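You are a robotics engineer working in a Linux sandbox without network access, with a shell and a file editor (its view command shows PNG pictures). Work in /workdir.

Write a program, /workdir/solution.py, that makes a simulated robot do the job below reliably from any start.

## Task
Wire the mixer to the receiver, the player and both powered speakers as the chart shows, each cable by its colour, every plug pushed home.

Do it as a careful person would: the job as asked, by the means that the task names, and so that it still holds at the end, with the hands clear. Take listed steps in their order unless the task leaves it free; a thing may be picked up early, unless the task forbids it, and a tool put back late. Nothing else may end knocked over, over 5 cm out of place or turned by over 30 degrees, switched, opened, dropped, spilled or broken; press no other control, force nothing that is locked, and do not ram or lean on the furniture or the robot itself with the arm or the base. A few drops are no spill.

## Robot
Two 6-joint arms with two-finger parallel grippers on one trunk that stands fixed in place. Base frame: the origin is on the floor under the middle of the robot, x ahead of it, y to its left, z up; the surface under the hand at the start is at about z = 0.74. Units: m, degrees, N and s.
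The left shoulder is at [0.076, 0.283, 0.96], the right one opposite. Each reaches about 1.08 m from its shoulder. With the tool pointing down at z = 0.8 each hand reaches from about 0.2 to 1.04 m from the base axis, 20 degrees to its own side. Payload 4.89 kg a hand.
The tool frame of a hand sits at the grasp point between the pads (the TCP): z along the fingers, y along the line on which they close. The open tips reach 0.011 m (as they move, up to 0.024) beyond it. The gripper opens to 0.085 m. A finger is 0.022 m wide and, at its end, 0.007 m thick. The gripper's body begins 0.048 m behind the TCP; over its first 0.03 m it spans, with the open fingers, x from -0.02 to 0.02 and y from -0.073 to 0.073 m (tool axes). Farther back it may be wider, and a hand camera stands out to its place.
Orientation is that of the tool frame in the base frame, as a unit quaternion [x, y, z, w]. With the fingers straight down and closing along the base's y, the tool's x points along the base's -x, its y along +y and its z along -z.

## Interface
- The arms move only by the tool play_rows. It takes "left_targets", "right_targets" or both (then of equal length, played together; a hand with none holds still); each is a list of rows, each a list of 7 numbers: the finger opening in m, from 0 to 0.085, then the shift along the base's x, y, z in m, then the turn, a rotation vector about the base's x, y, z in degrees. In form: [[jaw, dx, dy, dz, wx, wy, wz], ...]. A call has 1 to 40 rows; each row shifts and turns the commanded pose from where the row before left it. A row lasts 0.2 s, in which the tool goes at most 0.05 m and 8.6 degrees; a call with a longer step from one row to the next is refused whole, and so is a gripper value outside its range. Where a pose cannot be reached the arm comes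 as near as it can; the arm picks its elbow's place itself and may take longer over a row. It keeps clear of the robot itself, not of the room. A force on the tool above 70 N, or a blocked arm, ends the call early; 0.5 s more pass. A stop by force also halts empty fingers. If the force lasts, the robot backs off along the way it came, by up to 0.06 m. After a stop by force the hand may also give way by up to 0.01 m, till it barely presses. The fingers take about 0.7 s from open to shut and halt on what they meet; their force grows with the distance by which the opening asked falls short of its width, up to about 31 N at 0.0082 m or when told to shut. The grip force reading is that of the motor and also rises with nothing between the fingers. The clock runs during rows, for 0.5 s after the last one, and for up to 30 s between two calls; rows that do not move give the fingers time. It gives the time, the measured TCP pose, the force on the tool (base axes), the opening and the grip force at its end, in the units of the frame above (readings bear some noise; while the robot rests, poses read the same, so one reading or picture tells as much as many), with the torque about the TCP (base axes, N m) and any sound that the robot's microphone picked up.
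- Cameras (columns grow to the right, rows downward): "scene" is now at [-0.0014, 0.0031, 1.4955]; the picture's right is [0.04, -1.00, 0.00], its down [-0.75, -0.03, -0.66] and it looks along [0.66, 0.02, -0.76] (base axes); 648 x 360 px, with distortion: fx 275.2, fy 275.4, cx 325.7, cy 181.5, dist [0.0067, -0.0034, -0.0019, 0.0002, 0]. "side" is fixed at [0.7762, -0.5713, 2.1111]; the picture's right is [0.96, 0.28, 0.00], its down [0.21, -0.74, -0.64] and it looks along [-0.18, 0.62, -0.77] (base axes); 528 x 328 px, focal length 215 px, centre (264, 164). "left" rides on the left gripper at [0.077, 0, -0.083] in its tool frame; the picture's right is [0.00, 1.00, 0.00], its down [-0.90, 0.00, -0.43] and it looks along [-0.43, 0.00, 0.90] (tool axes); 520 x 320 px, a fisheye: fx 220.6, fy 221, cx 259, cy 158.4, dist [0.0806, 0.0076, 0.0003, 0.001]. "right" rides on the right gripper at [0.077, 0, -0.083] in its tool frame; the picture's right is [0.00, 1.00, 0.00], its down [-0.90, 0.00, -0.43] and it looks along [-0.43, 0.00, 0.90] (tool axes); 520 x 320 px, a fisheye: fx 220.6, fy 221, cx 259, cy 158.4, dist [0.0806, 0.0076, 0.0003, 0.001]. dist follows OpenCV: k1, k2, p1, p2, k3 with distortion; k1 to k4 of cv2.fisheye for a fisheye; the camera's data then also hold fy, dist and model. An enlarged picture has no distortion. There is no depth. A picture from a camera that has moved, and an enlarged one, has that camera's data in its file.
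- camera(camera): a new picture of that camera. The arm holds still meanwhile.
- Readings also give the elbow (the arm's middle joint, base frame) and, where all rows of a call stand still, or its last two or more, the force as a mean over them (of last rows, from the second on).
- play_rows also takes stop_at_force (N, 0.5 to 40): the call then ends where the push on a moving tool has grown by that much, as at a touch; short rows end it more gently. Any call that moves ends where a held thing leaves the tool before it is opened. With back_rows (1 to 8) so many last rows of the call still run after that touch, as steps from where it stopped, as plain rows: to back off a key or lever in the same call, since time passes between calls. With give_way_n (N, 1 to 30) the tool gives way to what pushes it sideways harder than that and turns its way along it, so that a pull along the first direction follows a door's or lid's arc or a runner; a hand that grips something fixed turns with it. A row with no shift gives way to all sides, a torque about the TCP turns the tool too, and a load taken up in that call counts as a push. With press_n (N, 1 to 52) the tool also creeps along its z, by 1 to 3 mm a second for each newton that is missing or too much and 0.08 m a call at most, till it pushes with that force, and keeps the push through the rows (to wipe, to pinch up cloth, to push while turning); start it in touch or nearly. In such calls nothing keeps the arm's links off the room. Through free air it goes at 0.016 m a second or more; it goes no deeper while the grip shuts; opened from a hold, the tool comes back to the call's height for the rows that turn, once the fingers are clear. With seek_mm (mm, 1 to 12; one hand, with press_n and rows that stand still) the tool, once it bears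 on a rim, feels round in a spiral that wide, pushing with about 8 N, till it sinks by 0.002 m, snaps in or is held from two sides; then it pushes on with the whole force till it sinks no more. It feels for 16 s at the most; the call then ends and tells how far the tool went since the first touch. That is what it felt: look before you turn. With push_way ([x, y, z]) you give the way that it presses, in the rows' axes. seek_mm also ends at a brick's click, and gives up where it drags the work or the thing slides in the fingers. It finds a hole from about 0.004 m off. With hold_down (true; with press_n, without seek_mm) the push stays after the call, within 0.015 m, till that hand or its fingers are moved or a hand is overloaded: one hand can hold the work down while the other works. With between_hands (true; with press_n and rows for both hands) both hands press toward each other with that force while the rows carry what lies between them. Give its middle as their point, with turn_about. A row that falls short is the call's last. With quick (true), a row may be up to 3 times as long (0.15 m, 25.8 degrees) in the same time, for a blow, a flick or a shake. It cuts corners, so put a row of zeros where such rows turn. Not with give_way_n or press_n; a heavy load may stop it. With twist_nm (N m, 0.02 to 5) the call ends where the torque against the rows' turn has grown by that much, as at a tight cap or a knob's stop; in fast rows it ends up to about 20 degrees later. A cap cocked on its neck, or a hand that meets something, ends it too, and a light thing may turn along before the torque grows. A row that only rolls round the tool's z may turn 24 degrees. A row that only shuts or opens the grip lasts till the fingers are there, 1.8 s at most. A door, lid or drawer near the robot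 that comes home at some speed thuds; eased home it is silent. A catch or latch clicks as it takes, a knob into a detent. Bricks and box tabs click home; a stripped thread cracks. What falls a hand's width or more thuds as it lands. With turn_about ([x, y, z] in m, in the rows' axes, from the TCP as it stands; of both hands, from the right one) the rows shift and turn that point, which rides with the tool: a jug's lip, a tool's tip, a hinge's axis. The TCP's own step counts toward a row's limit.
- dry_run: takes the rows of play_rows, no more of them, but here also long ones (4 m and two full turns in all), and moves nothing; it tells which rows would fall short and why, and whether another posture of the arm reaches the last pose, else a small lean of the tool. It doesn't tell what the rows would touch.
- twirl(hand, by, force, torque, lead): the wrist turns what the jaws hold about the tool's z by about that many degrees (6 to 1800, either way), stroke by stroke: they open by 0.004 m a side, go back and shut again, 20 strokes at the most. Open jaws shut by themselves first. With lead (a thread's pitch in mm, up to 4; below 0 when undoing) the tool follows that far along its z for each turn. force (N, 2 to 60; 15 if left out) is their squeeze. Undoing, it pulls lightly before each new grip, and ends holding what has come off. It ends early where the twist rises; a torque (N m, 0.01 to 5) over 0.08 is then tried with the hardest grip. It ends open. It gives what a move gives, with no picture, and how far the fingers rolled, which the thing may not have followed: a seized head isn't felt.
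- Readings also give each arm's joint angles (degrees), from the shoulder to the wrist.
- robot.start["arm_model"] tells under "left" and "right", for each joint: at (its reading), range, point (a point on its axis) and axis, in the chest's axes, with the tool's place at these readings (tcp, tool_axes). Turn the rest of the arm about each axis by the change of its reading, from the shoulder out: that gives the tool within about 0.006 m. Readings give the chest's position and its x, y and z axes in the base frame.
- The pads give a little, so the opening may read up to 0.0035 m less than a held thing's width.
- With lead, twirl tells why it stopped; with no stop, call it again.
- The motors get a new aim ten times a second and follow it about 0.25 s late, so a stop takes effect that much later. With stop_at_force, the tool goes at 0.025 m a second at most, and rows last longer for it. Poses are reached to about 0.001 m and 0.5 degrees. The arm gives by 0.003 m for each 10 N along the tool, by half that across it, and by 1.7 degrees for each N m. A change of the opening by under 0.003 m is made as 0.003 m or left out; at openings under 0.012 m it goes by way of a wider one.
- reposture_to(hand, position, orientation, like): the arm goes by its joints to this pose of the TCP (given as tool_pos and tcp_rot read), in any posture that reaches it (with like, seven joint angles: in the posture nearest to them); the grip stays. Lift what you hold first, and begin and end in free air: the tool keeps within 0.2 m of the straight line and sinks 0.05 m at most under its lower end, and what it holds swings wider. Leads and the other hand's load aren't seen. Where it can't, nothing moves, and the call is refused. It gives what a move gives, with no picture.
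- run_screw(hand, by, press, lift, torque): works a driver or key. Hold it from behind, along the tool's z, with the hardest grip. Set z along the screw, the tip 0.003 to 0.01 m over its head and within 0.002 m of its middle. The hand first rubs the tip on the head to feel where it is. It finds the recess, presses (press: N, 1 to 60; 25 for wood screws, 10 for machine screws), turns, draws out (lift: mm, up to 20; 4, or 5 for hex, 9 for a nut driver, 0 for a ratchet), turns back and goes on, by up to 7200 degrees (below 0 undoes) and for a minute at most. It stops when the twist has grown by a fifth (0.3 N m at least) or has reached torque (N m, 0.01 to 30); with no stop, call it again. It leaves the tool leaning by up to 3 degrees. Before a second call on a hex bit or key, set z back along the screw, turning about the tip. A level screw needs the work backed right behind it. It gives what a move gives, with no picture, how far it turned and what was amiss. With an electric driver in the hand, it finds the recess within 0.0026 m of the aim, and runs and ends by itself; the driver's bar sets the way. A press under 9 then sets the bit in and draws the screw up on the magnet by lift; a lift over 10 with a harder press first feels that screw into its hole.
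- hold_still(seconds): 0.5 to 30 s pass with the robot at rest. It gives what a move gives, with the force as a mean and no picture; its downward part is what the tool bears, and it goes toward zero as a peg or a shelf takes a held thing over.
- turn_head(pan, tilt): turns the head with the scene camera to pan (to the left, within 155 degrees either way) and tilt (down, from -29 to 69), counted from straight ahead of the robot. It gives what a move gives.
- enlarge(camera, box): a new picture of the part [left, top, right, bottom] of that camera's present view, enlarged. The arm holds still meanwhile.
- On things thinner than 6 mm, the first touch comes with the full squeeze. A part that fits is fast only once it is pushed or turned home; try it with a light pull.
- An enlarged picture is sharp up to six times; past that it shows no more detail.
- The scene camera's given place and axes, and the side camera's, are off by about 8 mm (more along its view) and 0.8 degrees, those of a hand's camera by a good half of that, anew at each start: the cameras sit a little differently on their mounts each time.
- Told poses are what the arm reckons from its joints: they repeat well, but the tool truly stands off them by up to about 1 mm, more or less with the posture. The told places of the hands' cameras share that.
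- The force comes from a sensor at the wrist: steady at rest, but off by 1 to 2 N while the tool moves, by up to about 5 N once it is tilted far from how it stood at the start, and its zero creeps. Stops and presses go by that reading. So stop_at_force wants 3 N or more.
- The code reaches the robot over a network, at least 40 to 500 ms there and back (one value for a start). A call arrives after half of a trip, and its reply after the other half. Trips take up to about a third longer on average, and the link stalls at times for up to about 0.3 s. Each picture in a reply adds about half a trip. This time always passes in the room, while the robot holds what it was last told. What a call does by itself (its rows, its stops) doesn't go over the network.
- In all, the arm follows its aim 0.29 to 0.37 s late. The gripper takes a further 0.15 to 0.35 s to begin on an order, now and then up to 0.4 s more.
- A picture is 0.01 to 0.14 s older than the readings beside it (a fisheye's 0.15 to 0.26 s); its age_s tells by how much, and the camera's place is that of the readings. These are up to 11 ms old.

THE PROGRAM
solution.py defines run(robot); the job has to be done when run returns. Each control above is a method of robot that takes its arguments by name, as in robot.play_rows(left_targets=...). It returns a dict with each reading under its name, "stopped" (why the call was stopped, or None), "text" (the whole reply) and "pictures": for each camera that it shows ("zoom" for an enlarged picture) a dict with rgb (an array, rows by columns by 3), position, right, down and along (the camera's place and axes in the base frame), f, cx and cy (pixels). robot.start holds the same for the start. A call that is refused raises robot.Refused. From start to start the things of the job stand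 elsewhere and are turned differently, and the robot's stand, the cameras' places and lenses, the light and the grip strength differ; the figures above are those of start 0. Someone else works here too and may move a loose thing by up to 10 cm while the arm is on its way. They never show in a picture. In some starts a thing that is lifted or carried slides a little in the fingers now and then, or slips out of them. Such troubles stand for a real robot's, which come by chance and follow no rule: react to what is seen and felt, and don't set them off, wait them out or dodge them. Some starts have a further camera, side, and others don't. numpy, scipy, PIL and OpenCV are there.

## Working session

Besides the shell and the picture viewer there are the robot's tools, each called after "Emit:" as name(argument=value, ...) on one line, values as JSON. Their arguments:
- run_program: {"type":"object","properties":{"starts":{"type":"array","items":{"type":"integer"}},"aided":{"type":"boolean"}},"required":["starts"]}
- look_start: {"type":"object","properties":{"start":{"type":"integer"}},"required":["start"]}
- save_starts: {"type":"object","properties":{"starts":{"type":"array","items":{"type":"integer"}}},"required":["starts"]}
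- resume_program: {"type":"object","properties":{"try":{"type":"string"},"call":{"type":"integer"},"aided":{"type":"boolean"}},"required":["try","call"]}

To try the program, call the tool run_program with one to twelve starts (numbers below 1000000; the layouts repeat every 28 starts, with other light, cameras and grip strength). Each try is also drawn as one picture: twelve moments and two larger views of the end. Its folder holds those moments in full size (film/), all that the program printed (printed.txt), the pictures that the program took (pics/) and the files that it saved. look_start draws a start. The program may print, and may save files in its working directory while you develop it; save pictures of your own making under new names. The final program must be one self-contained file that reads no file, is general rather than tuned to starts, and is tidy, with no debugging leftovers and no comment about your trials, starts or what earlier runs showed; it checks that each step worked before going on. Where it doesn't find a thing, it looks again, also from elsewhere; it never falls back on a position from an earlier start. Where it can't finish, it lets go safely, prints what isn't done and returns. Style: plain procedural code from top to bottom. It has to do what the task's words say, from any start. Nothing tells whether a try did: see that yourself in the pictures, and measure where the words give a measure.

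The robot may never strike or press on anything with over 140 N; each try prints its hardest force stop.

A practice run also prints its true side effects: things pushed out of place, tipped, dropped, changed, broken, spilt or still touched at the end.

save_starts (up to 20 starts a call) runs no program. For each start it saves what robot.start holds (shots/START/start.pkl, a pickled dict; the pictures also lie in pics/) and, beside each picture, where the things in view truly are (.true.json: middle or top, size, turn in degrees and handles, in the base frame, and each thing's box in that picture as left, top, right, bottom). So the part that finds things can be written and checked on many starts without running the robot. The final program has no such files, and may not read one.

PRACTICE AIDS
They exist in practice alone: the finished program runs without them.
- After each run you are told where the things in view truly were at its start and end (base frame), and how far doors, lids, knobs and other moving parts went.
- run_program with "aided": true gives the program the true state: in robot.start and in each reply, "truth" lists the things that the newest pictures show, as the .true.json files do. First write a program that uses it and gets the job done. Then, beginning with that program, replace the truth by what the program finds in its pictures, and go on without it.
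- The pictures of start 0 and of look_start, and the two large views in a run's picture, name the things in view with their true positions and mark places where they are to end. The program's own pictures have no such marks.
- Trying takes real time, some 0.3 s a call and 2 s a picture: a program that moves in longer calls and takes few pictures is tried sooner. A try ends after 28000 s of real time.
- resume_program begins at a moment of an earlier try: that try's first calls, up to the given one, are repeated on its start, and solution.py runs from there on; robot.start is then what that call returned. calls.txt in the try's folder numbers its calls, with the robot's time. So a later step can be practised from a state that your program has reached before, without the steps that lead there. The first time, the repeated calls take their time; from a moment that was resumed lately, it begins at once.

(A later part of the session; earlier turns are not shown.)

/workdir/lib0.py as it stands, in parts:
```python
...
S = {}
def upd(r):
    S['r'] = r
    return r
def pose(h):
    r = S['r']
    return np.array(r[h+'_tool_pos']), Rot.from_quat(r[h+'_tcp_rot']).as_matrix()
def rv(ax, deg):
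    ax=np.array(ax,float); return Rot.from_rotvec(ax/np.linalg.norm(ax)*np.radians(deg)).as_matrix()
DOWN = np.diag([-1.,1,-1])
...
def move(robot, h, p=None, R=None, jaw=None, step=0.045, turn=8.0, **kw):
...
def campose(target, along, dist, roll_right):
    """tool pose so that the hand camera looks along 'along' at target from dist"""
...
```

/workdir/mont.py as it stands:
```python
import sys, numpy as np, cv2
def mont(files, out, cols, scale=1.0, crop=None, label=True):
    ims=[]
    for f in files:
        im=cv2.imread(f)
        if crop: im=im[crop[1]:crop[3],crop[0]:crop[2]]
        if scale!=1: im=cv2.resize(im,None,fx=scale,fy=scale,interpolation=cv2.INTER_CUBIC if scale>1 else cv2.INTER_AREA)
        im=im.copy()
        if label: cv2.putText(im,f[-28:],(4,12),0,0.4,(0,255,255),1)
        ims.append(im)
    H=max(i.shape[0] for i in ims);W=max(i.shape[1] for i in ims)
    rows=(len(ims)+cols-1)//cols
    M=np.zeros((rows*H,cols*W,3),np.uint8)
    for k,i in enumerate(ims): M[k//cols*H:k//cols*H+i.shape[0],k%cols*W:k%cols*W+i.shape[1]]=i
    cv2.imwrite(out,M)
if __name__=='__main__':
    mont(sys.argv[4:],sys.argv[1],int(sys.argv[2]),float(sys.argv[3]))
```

View /workdir/v/a.png

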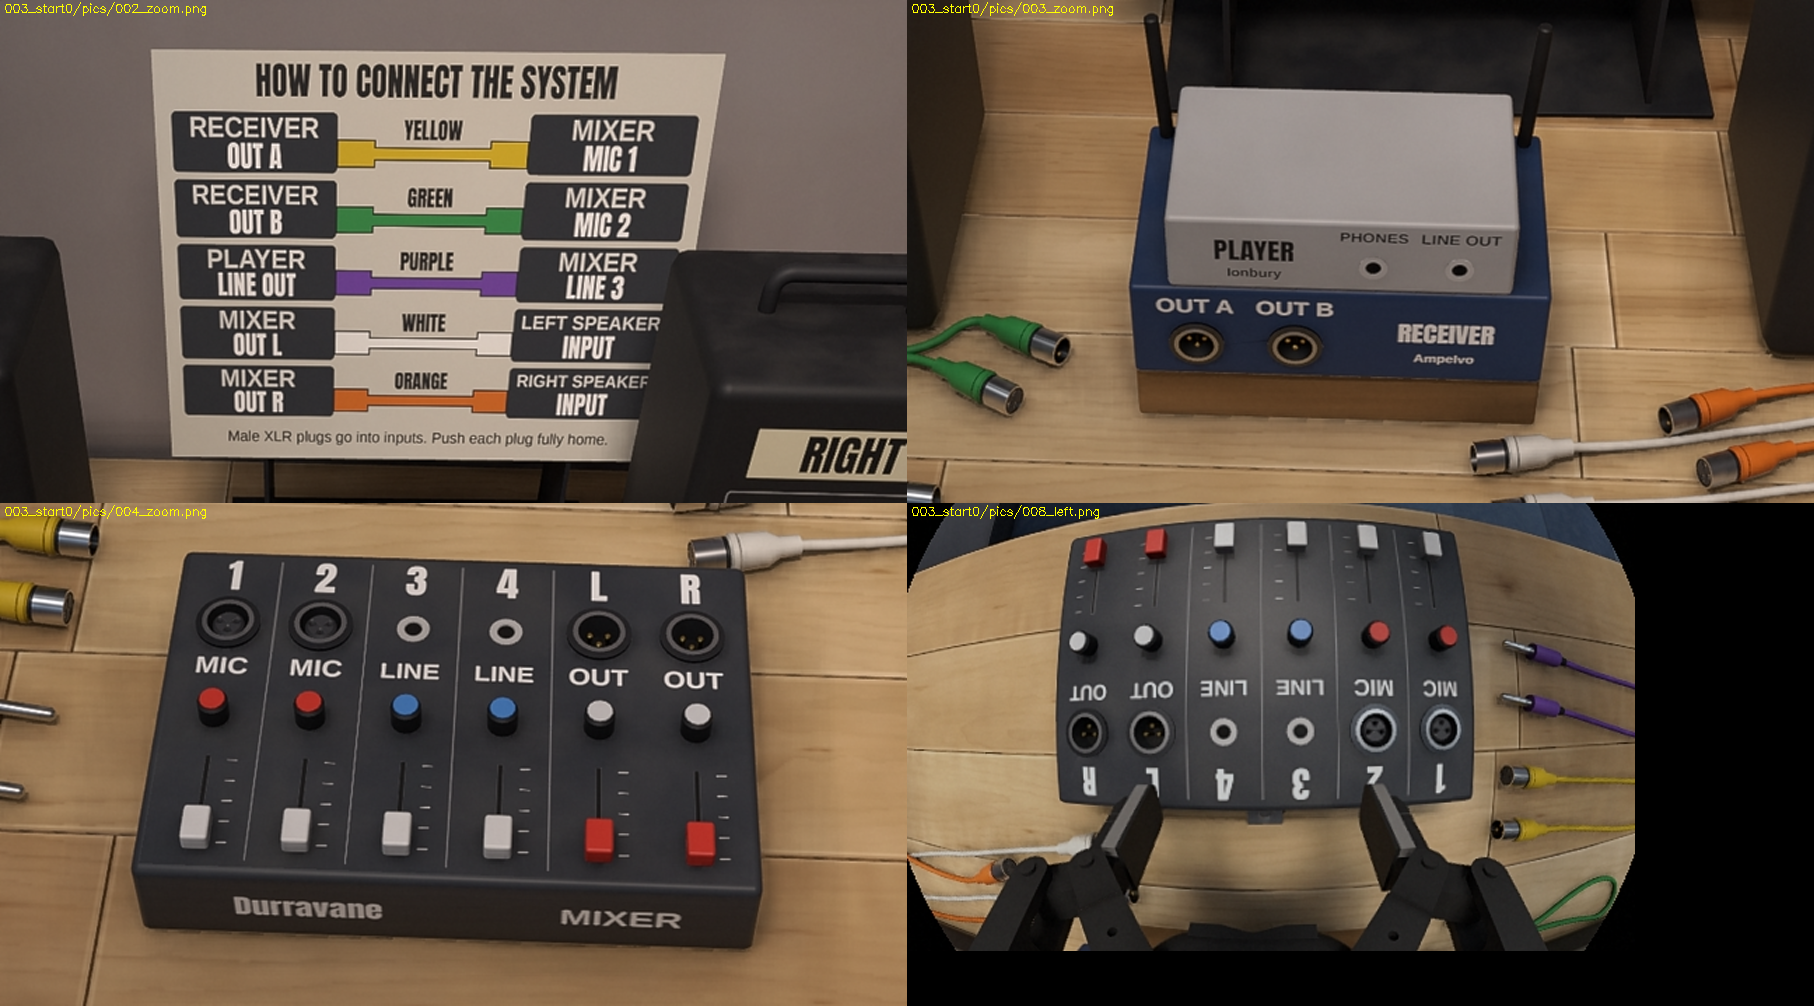

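View /workdir/v/b.png

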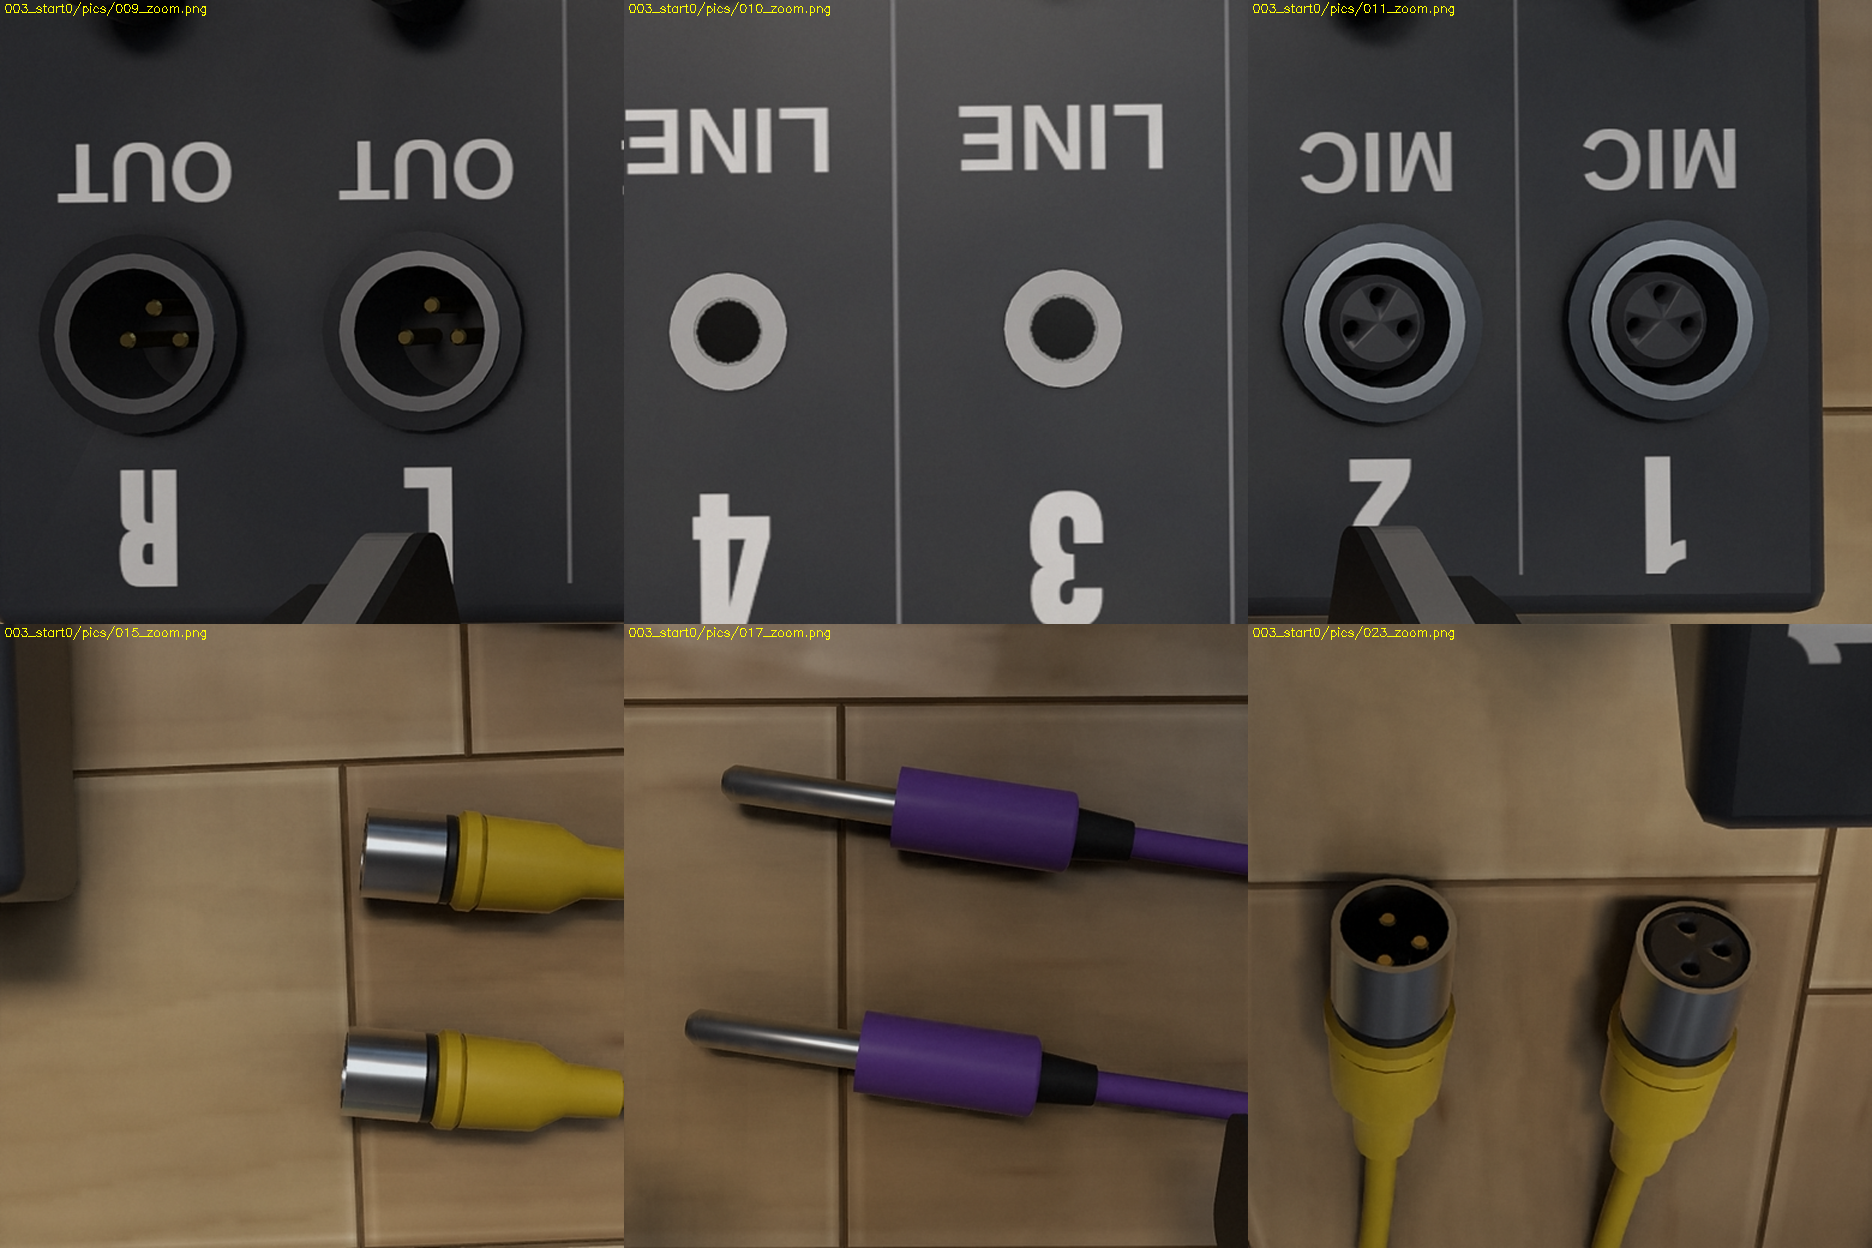

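```bash
cd /workdir; cat lib0.py > solution.py; cat >> solution.py <<'E'
def run(robot):
    upd(robot.start)
    log=[]
    def shot(cam,box=None):
        r=robot.enlarge(camera=cam,box=box) if box else robot.camera(camera=cam)
        p=r['pictures']['zoom' if box else cam]
        log.append((cam,box,p,{k:v for k,v in S['r'].items() if k not in('pictures',)},r.get('truth')))
        print(cam,box,[ (t['name'],t['centre']) for t in r['truth'] if 'demo' in t['name'] or 'rece' in t['name']])
    # right hand seen from its side (along its y) by the left camera
    move(robot,'right',[0.5,-0.15,1.0],DOWN,jaw=0.019)
    p,R=campose([0.47,-0.15,1.08],[0,-1,0],0.4,[1,0,0])
    move(robot,'left',p,R)
    shot('left'); shot('left',[180,80,340,240]); shot('left',[230,80,320,170])
    move(robot,'right',jaw=0.085); shot('left',[180,80,340,240])
    move(robot,'right',None,rv([0,0,1],-90)@DOWN); shot('left',[180,80,340,240]); shot('left')
    move(robot,'right',jaw=0.04); shot('left',[180,80,340,240])
    move(robot,'right',jaw=0.019); shot('left',[180,80,340,240])
    move(robot,'right',[0.5,-0.3,1.05],DOWN,jaw=0.085)
    move(robot,'left',[0.55,0.25,1.0],DOWN)
    p,R=campose([0.786,0.275,0.88],[1,0,-0.3],0.27,[0,1,0])
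    move(robot,'left',p,R); shot('left'); shot('left',[190,90,330,230]); shot('left',[220,100,300,160])
    p,R=campose([0.77,0.03,0.81],[1,0,-0.5],0.25,[0,1,0])
    move(robot,'left',p,R); shot('left'); shot('left',[170,100,350,220]); shot('left',[260,110,350,170]); shot('left',[190,140,280,200])
    move(robot,'left',[0.55,0.35,1.05],DOWN)
    p,R=campose([0.786,-0.275,0.88],[1,0,-0.3],0.27,[0,1,0])
    move(robot,'right',p,R); shot('right'); shot('right',[190,90,330,230]); shot('right',[220,100,300,160])
    move(robot,'right',[0.7,-0.0,1.2],DOWN); shot('right'); shot('right',[100,40,420,280])
    pickle.dump(log,open('log.pkl','wb'))
E
```

```text
(no output)
```

Emit:
run_program(starts=[0], aided=true)

```text
start 0: the program ran to its end; ended at 43 s after 33 calls; force stops 0; side effects: none; picture: runs/004_start0/film.png
truly, at the start (base frame, m): white cable middle [0.714, -0.254, 0.743]; white female plug middle [0.66, -0.1, 0.749], turned -175.0 degrees; white male plug middle [0.701, -0.092, 0.749], turned 19.0 degrees; orange cable middle [0.743, -0.336, 0.744]; orange female plug middle [0.7, -0.208, 0.749], turned -169.0 degrees; orange male plug middle [0.737, -0.191, 0.749], turned 148.0 degrees; yellow cable middle [0.653, 0.36, 0.743]; yellow female plug middle [0.617, 0.237, 0.749], turned 25.0 degrees; yellow male plug middle [0.658, 0.231, 0.749], turned 137.0 degrees; green cable middle [0.76, 0.305, 0.743]; green female plug middle [0.74, 0.198, 0.749], turned -9.0 degrees; green male plug middle [0.777, 0.177, 0.749], turned 9.0 degrees; purple cable middle [0.559, 0.379, 0.743]; purple jack plug middle [0.518, 0.248, 0.747], turned 9.0 degrees; purple jack plug middle [0.559, 0.241, 0.747], turned 156.0 degrees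; demo mixer right output middle [0.577, -0.07, 0.78], slid to -0.0 (shut 0.0, open 0.0)
truly, at the end (base frame, m): white cable middle [0.714, -0.254, 0.743]; white female plug middle [0.66, -0.1, 0.749], turned -175.0 degrees; white male plug middle [0.701, -0.092, 0.749], turned 19.0 degrees; orange cable middle [0.743, -0.336, 0.744]; orange female plug middle [0.7, -0.208, 0.749], turned -169.0 degrees; orange male plug middle [0.737, -0.191, 0.749], turned 148.0 degrees; yellow cable middle [0.653, 0.36, 0.743]; yellow female plug middle [0.617, 0.237, 0.749], turned 25.0 degrees; yellow male plug middle [0.658, 0.231, 0.749], turned 137.0 degrees; green cable middle [0.76, 0.305, 0.743]; green female plug middle [0.74, 0.198, 0.749], turned -9.0 degrees; green male plug middle [0.777, 0.177, 0.749], turned 9.0 degrees; purple cable middle [0.559, 0.379, 0.743]; purple jack plug middle [0.518, 0.248, 0.747], turned 9.0 degrees; purple jack plug middle [0.559, 0.241, 0.747], turned 156.0 degrees; left demo speaker input middle [0.786, 0.355, 0.845], slid to 0.0 (shut 0.0, open 0.0)
truly, parts that move: demo mixer right output slides from 0 (shut) to 0 (open) mm: -0 at the start, -0 to -0 on the way, -0 at the end; demo mixer channel one socket slides from 0 (shut) to 0 (open) mm: -0 at the start, -0 to -0 on the way, -0 at the end; left demo speaker link output slides from 0 (shut) to 0 (open) mm: 0 at the start, 0 to 0 on the way, 0 at the end; receiver output b slides from 0 (shut) to 0 (open) mm: 0 at the start, 0 to 0 on the way, 0 at the end; left demo speaker input slides from 0 (shut) to 0 (open) mm: 0 at the start, 0 to 0 on the way, 0 at the end; right demo speaker input slides from 0 (shut) to 0 (open) mm: 0 at the start, 0 to 0 on the way, 0 at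 the end
] [('demo mixer right output', [0.577, -0.07, 0.78])]
left None [('demo mixer right output', [0.577, -0.07, 0.78])]
move right [ 0.4999 -0.1496  1.0001] err [0. 0. 0.] [ 0.      0.0005 -0.3242] F [0.6, 0.1, 0.3] q [16.5, 4.4, 0.0, 106.8, 111.2, 89.9, 106.4] t 14.7
left [180, 80, 340, 240] [('demo mixer right output', [0.577, -0.07, 0.78])]
move right [ 0.4999 -0.1496  1.0001] err [0. 0. 0.] [0. 0. 0.] F [0.6, 0.2, 0.5] q [16.5, 4.4, 0.0, 106.8, 111.2, 89.9, 106.4] t 16.6
left [180, 80, 340, 240] [('demo mixer right output', [0.577, -0.07, 0.78])]
move right [ 0.5  -0.3   1.05] err [-0.4 -0.3  0.7] [-0.1146  0.3438  0.3438] F [0.1, 0.3, -0.2] q [-1.9, -6.5, 0.0, 109.8, 103.7, 89.9, -1.5] t 20.4
move left [0.55 0.25 1.  ] err [-0.4 -0.8  0.8] [0.     0.3438 0.2292] F [-0.3, -0.7, 0.1] q [4.2, 4.6, 0.0, 106.5, 111.4, 90.0, 4.0] t 24.1
move left [0.6406 0.275  0.9591] err [0.0065 0.3    0.0109] [ 0.2095 -0.3684  0.0931] F [-1.0, 2.4, -0.2] q [1.4, 15.4, 0.0, 129.5, 192.4, 90.8, 1.0] t 26.3
left None [('left demo speaker link output', [0.786, 0.295, 0.845])]
left [190, 90, 330, 230] [('left demo speaker link output', [0.786, 0.295, 0.845])]
left [220, 100, 300, 160] [('left demo speaker link output', [0.786, 0.295, 0.845])]
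move left [0.6582 0.03   0.9039] err [ 0.0164 -0.2    -1.1894] [-0.4333  0.131  -0.1494] F [-0.4, 1.7, -0.6] q [28.1, 32.3, 0.0, 104.0, 170.9, 107.3, 22.7] t 29.8
left None [('receiver output b', [0.731, 0.027, 0.799])]
left [170, 100, 350, 220] [('receiver output b', [0.731, 0.027, 0.799])]
left [260, 110, 350, 170] [('receiver output b', [0.731, 0.027, 0.799])]
left [190, 140, 280, 200] [('receiver output b', [0.731, 0.027, 0.799])]
move left [0.55 0.35 1.05] err [-0.1 -0.1  1. ] [ 0.3438  0.3438 -0.3438] F [0.2, -0.8, -0.8] q [-7.7, -0.8, 0.0, 104.4, 103.9, 89.7, -7.4] t 34.5
move right [ 0.6406 -0.275   0.9591] err [ 0.1065 -0.4     0.7109] [-0.1978 -0.3684  0.1629] F [0.5, 1.7, 0.8] q [1.5, 15.3, 0.0, 129.4, 192.2, 91.2, 1.3] t 36.7
right None [('right demo speaker input', [0.786, -0.295, 0.845])]
right [190, 90, 330, 230] [('right demo speaker input', [0.786, -0.295, 0.845])]
right [220, 100, 300, 160] [('right demo speaker input', [0.786, -0.295, 0.845])]
move right [ 0.7 -0.   1.2] err [ 0.4 -0.9 -0.5] [0.2292 0.4584 0.    ] F [0.2, 0.3, 0.3] q [23.3, 46.7, 0.0, 14.3, 61.4, 90.4, 23.3] t 41.8
right None [('left demo speaker input', [0.786, 0.355, 0.845])]
right [100, 40, 420, 280] [('left demo speaker input', [0.786, 0.355, 0.845])]
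```

```bash
cd /workdir; d=runs/004_start0/pics; ls $d/*.png runs/004_start0; f=($(ls $d/*.png | grep -v 000_)); python3 mont.py v/a.png 3 1.2 ${f[@]:0:8};  python3 mont.py v/b.png 3 1.2 ${f[@]:8:12}
```

```text
runs/004_start0/pics/000_left.png
runs/004_start0/pics/000_right.png
runs/004_start0/pics/000_scene.png
runs/004_start0/pics/000_side.png
runs/004_start0/pics/003_left.png
runs/004_start0/pics/004_zoom.png
runs/004_start0/pics/006_zoom.png
runs/004_start0/pics/008_zoom.png
runs/004_start0/pics/011_zoom.png
runs/004_start0/pics/012_left.png
runs/004_start0/pics/014_zoom.png
runs/004_start0/pics/016_zoom.png
runs/004_start0/pics/022_left.png
runs/004_start0/pics/023_zoom.png
runs/004_start0/pics/024_zoom.png
runs/004_start0/pics/027_left.png
runs/004_start0/pics/028_zoom.png
runs/004_start0/pics/029_zoom.png
runs/004_start0/pics/030_zoom.png
runs/004_start0/pics/034_right.png
runs/004_start0/pics/035_zoom.png
runs/004_start0/pics/036_zoom.png
runs/004_start0/pics/039_right.png
runs/004_start0/pics/040_zoom.png

runs/004_start0:
calls.txt
film
film.png
log.pkl
pics
printed.txt
solution.py
```

View /workdir/v/a.png

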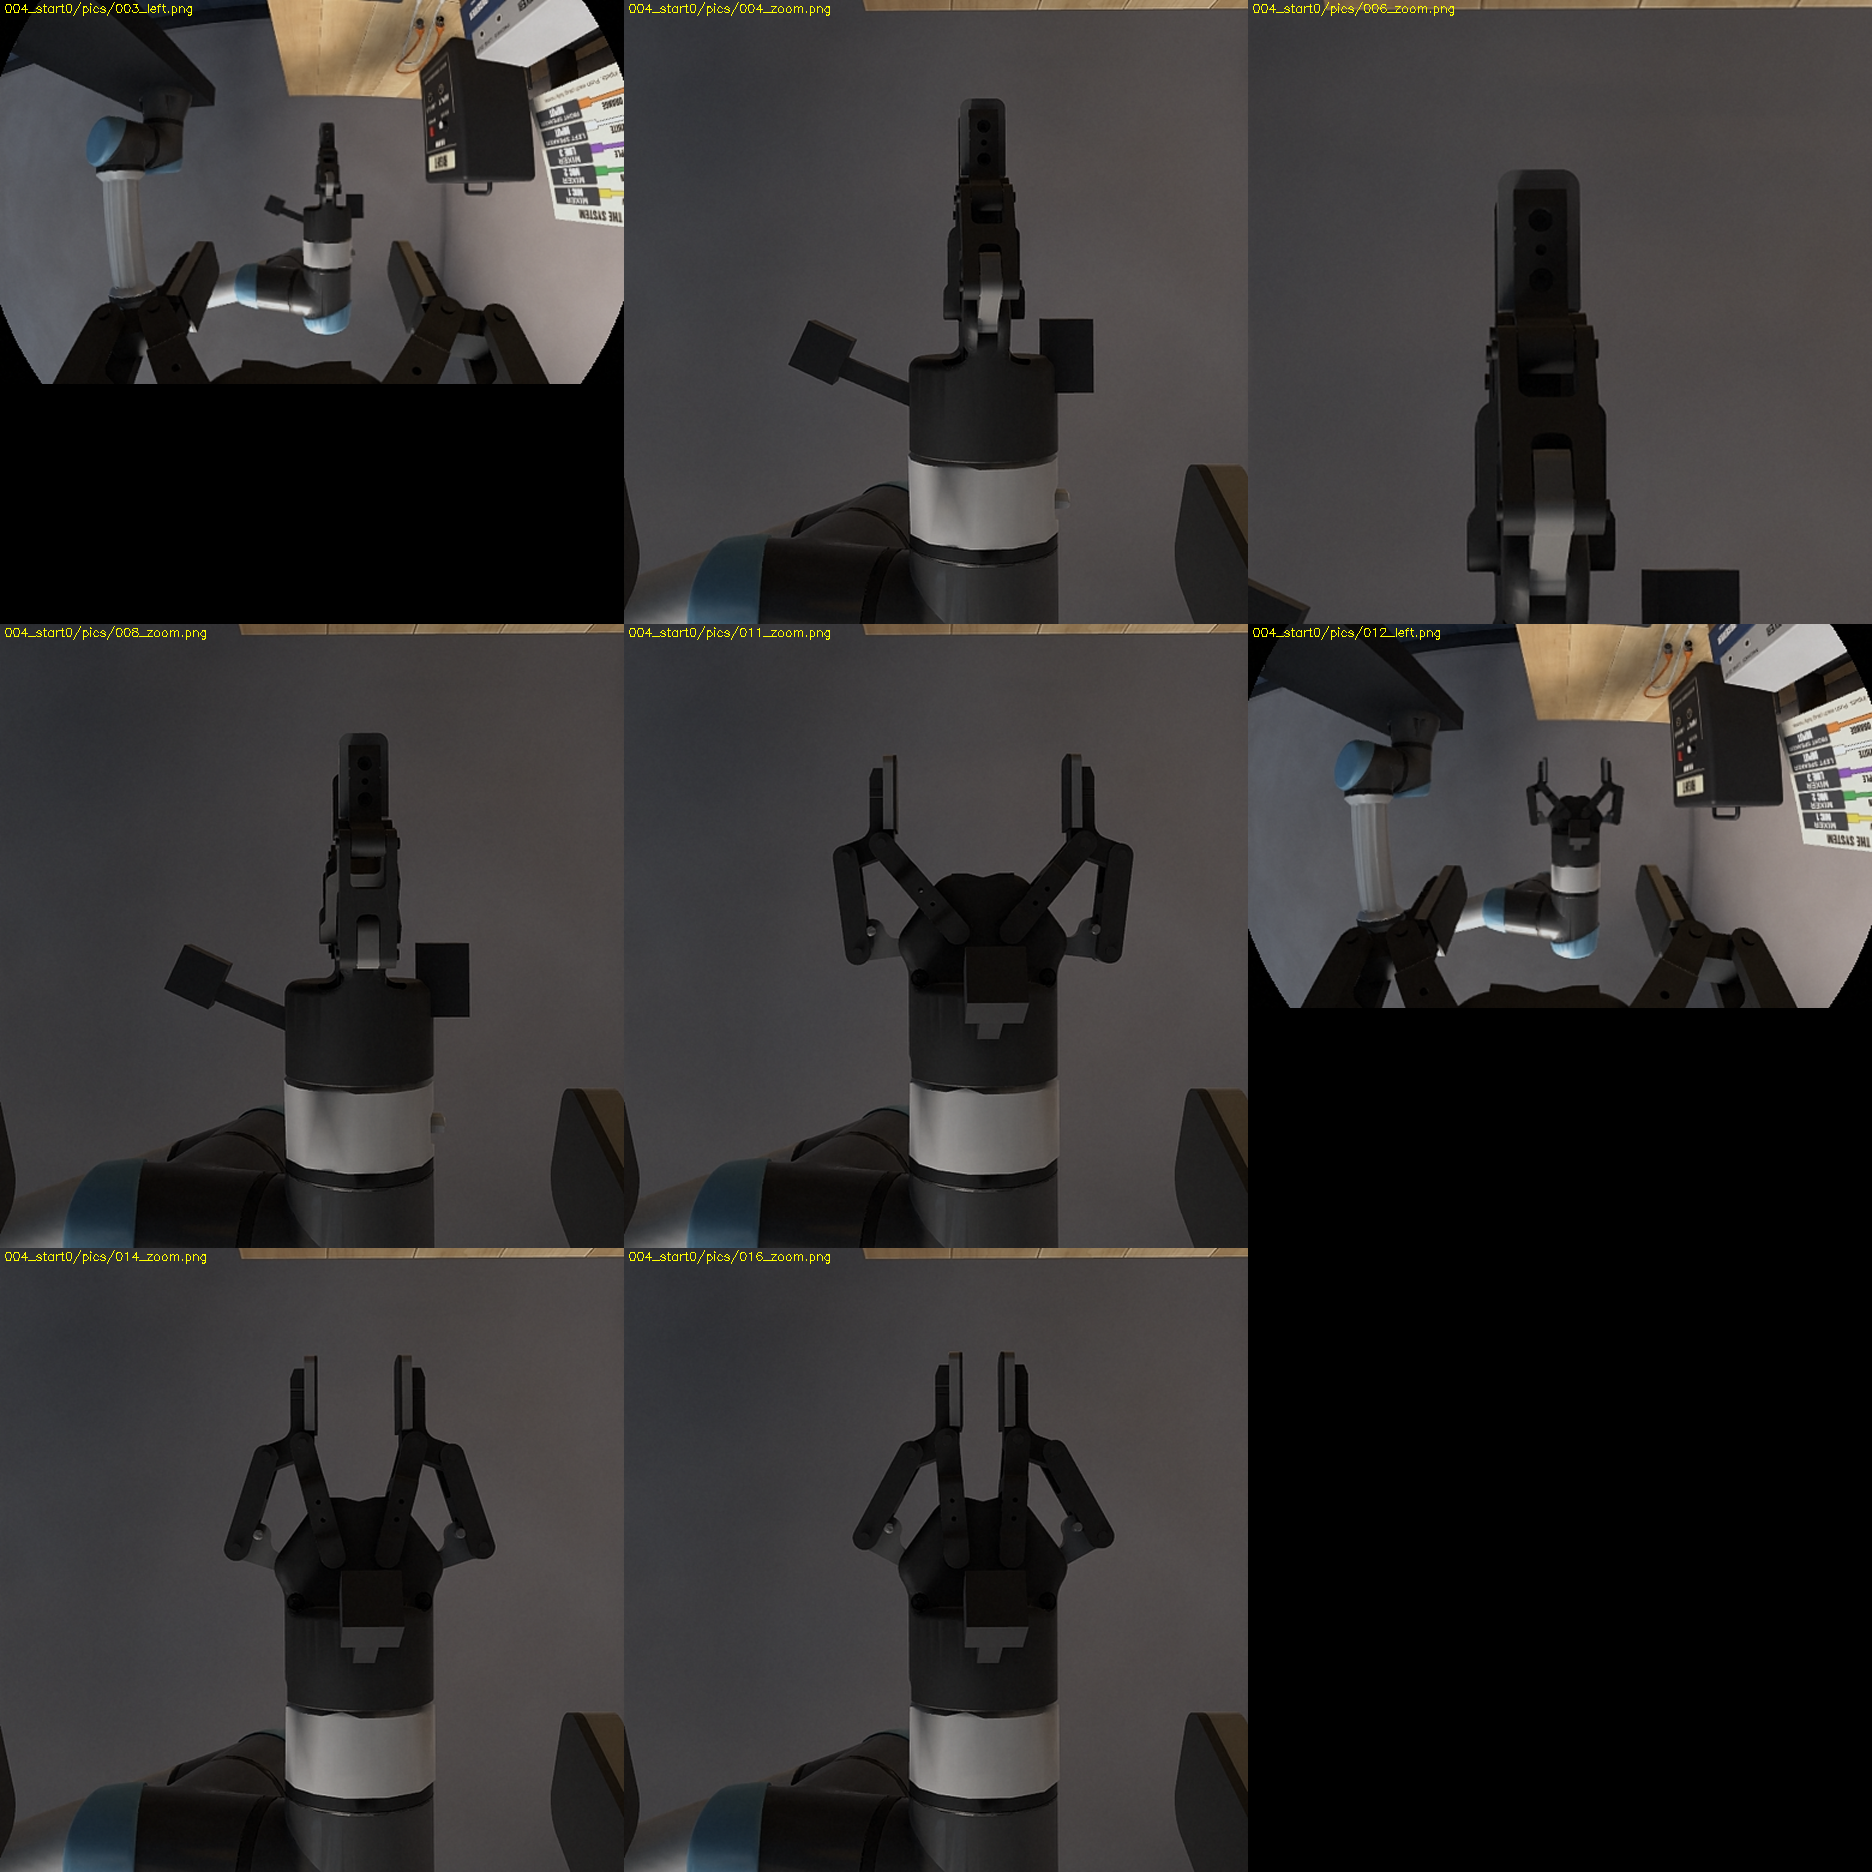

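View /workdir/v/b.png

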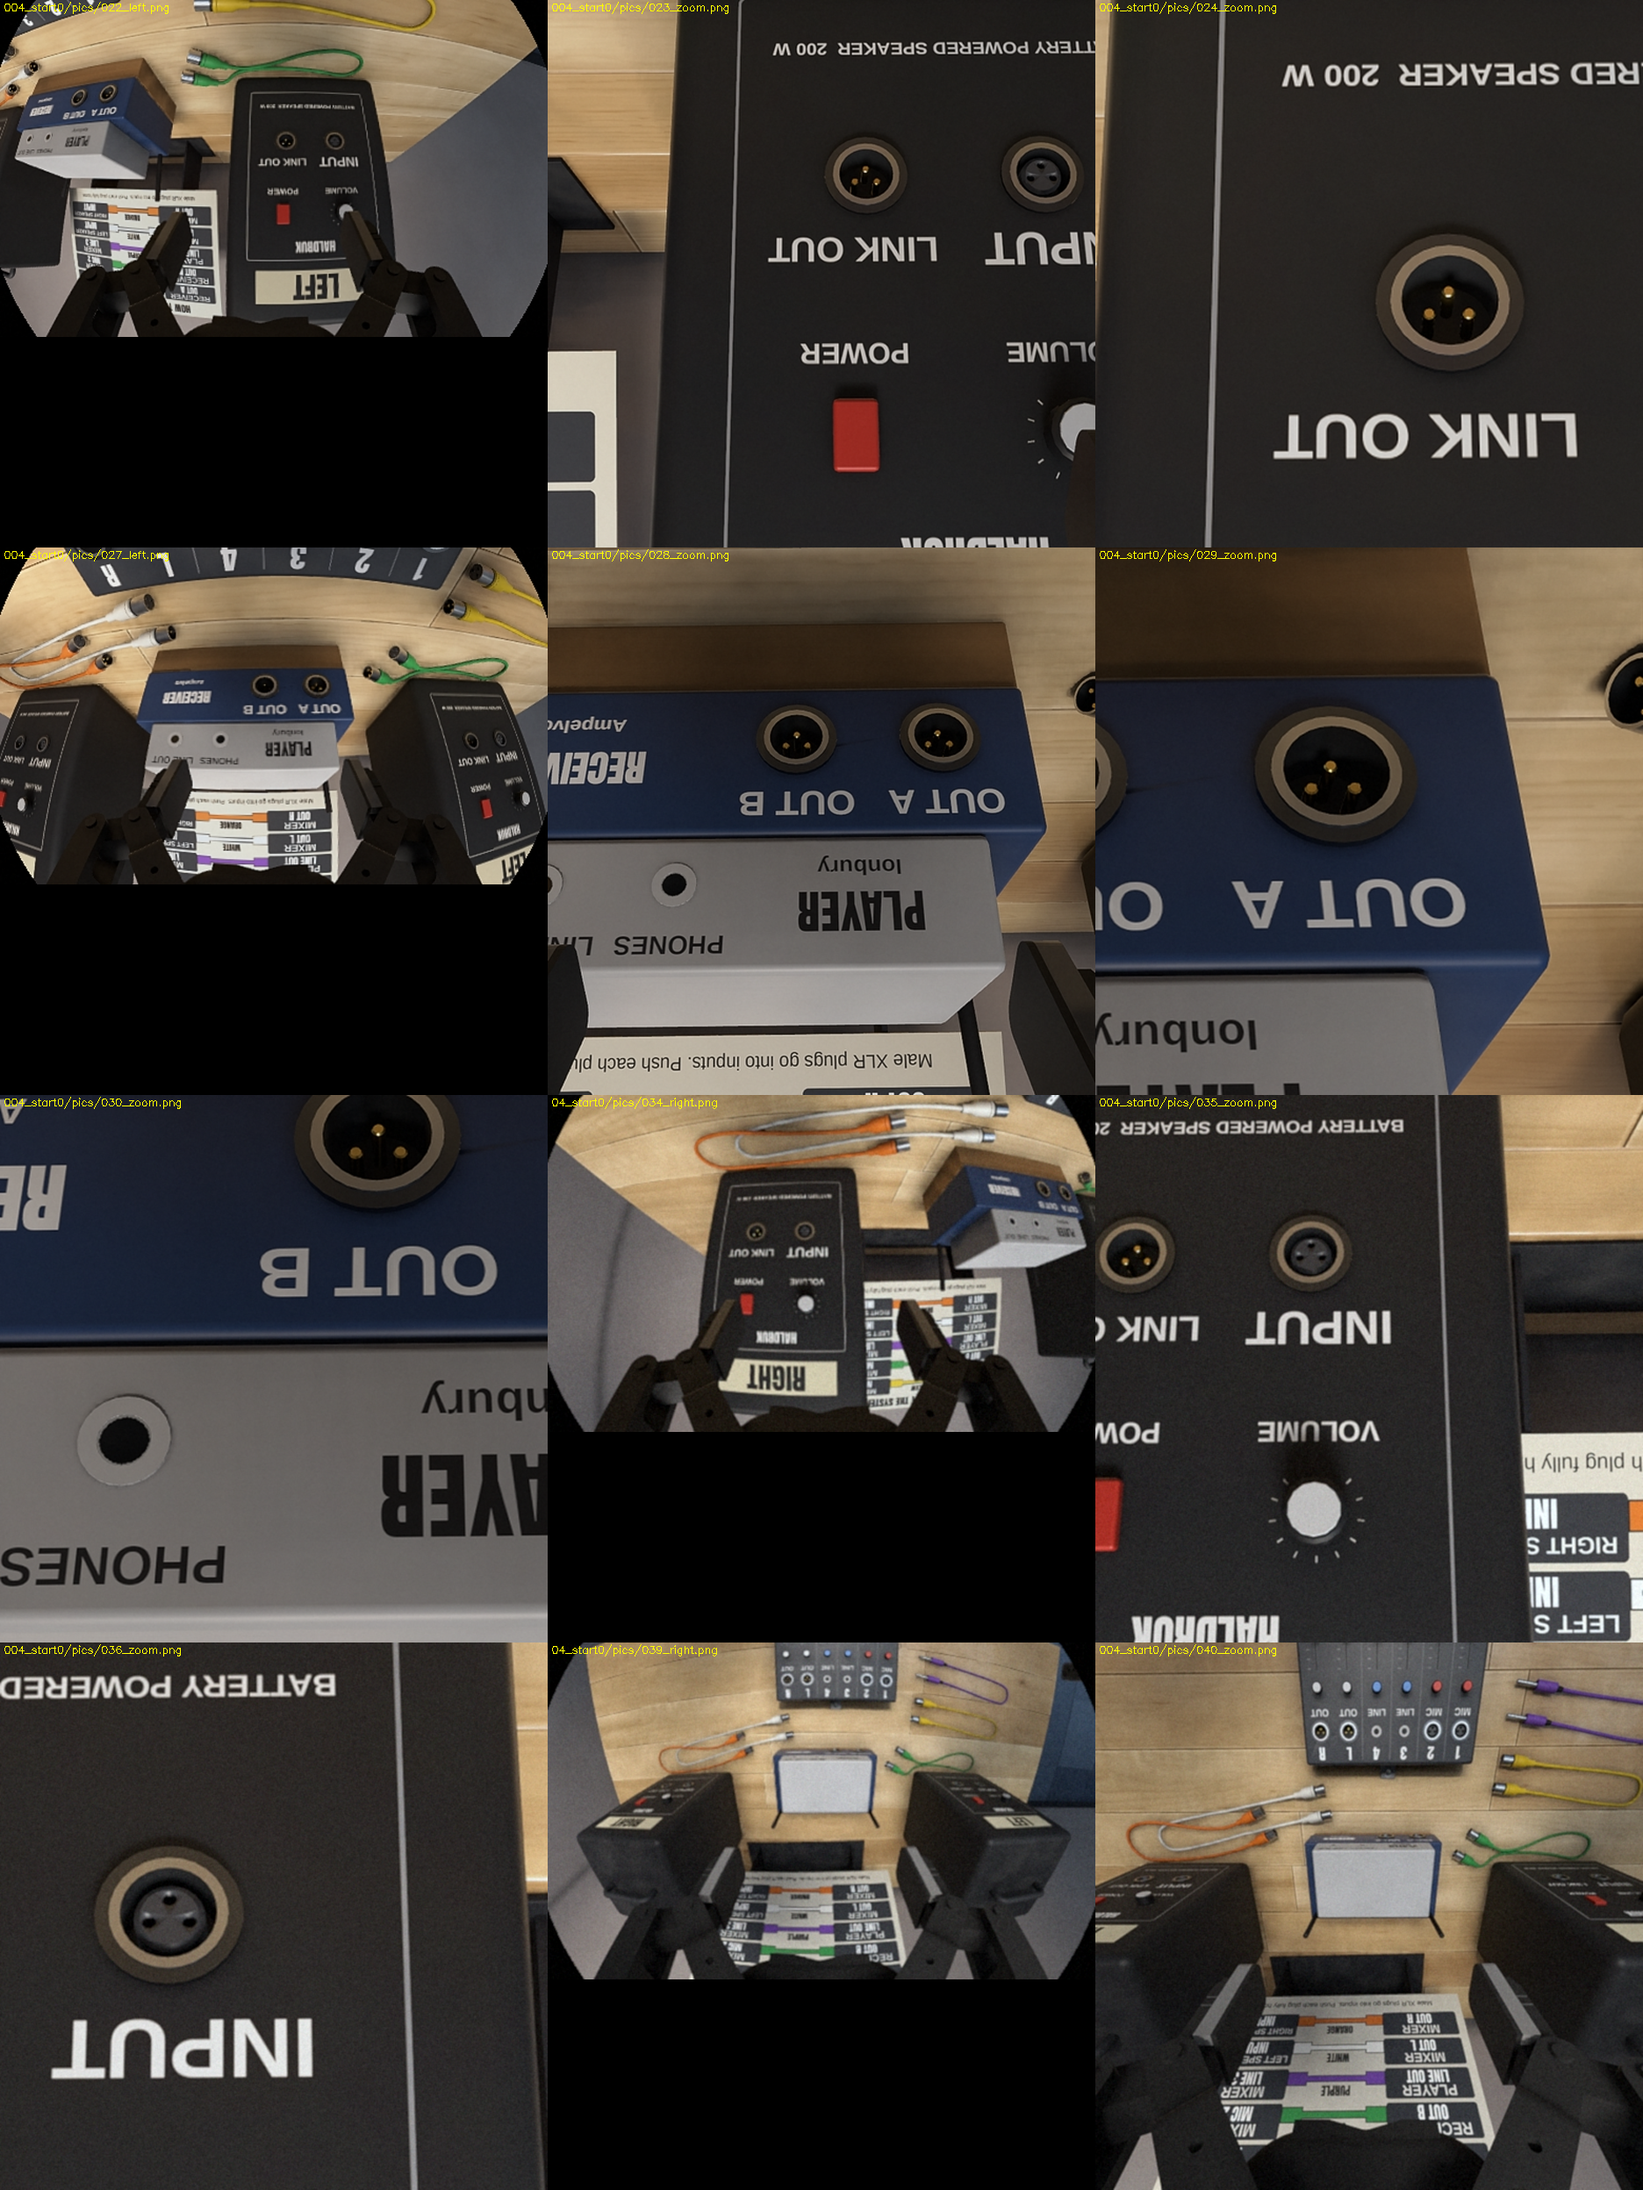

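```bash
cd /workdir; cat >> lib0.py <<'E'
def unit(v): v=np.array(v,float); return v/np.linalg.norm(v)
UP=np.array([0,0,1.])
def thing(r,name):
    for t in r['truth']:
        if t['name']==name: return t
def plug_truth(r,col,kind):
    c=np.array(thing(r,f'{col} {kind} plug')['centre']); K=np.array(thing(r,col+' cable')['corners'])
    k=K[np.argmin(np.abs(np.linalg.norm(K-c,axis=1)-(0.032 if kind=='jack' else 0.024)))]
    d=c-k;d[2]=0
    return c,unit(d)
def frame(x,z): return np.stack([x,np.cross(z,x),z],1)
def show(r,h):
    print('   ',r['stopped'],'|',[l for l in r['text'].split('\n') if not l.startswith(('left','right','chest','head','time'))],r[h+'_tool_pos'],'F',r[h+'_ft_force'],'T',r[h+'_torque'],'w',r[h+'_width'],r[h+'_grasp_force'])
E
cat lib0.py > solution.py; cat >> solution.py <<'E'
def run(robot):
    upd(robot.start); h='left'
    c,d=plug_truth(robot.start,'yellow','male'); c[2]=0.7495
    t=np.radians(45)
    R=frame(np.cos(t)*d+np.sin(t)*UP,-np.cos(t)*UP+np.sin(t)*d)
    tip=c+0.026*d
    corner=tip-0.036*d; corner[2]=0.7415
    p=corner-R@np.array([-0.011,0,0.023])
    sock=np.array([0.577,0.13,0.78])
    q,Q=campose(sock+[0,0,0.015],[0.35,1,-0.55],0.24,[-1,0,0])
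    move(robot,'right',q+[0,0,0.05],Q);move(robot,'right',q,Q)
    move(robot,h,p+[0,0,0.15],R,jaw=0.036)
    move(robot,h,p+[0,0,0.02],R); robot.enlarge(camera=h,box=[200,130,320,250])
    show(move(robot,h,p,R,stop_at_force=6),h)
    show(move(robot,h,jaw=0.0),h); robot.enlarge(camera=h,box=[200,130,320,250])
    p,R=pose(h); tipT=R.T@(tip-p); dT=R.T@d
    print('tipT',tipT,dT)
    show(move(robot,h,p+[0,0,0.10],R),h); r=robot.enlarge(camera=h,box=[200,130,320,250]); print(thing(r,'yellow male plug'))
    a=unit([0,1,0]) # where the wrist leans
    R2=frame(-np.sin(t)*a*-1-np.cos(t)*UP, -np.cos(t)*a-np.sin(t)*UP)
    print(R2@dT)
    P=sock-R2@tipT
    print(robot.dry_run(left_targets=[[0.0,*map(float,P+[0,0,0.06]-pose('left')[0]),*map(float,np.degrees(Rot.from_matrix(R2@pose('left')[1].T).as_rotvec()))]])['text'])
    for ang in (90,45,0):
        Ra=rv(UP,ang)@R2
        show(move(robot,h,sock-Ra@tipT+[0,0,0.08],Ra),h)
    show(move(robot,h,P+[0,0,0.008],R2),h)
    def look():
        r=robot.enlarge(camera='right',box=[210,110,310,210]); t=thing(r,'yellow male plug'); print(t)
        if t: 
            p,R=pose(h); print('  centre in tool',R.T@(np.array(t['centre'])-p), 'expected',tipT-0.026*dT)
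    look(); robot.enlarge(camera=h,box=[200,130,320,250])
    r=upd(robot.play_rows(left_targets=[[0,0,0,0,0,0,0]]*3,press_n=25,seek_mm=4,push_way=[0,0,-1])); show(r,h)
    look(); robot.enlarge(camera=h,box=[200,130,320,250])
    r=upd(robot.play_rows(left_targets=[[0,0,0,0,0,0,0]]*10,press_n=30,push_way=[0,0,-1])); show(r,h)
    look()
    for i in range(8):
        r=upd(robot.play_rows(left_targets=[[0,0,0,0.002,0,0,0],[0]*7,[0]*7])); show(r,h)
    look()
E
```

```text
(no output)
```

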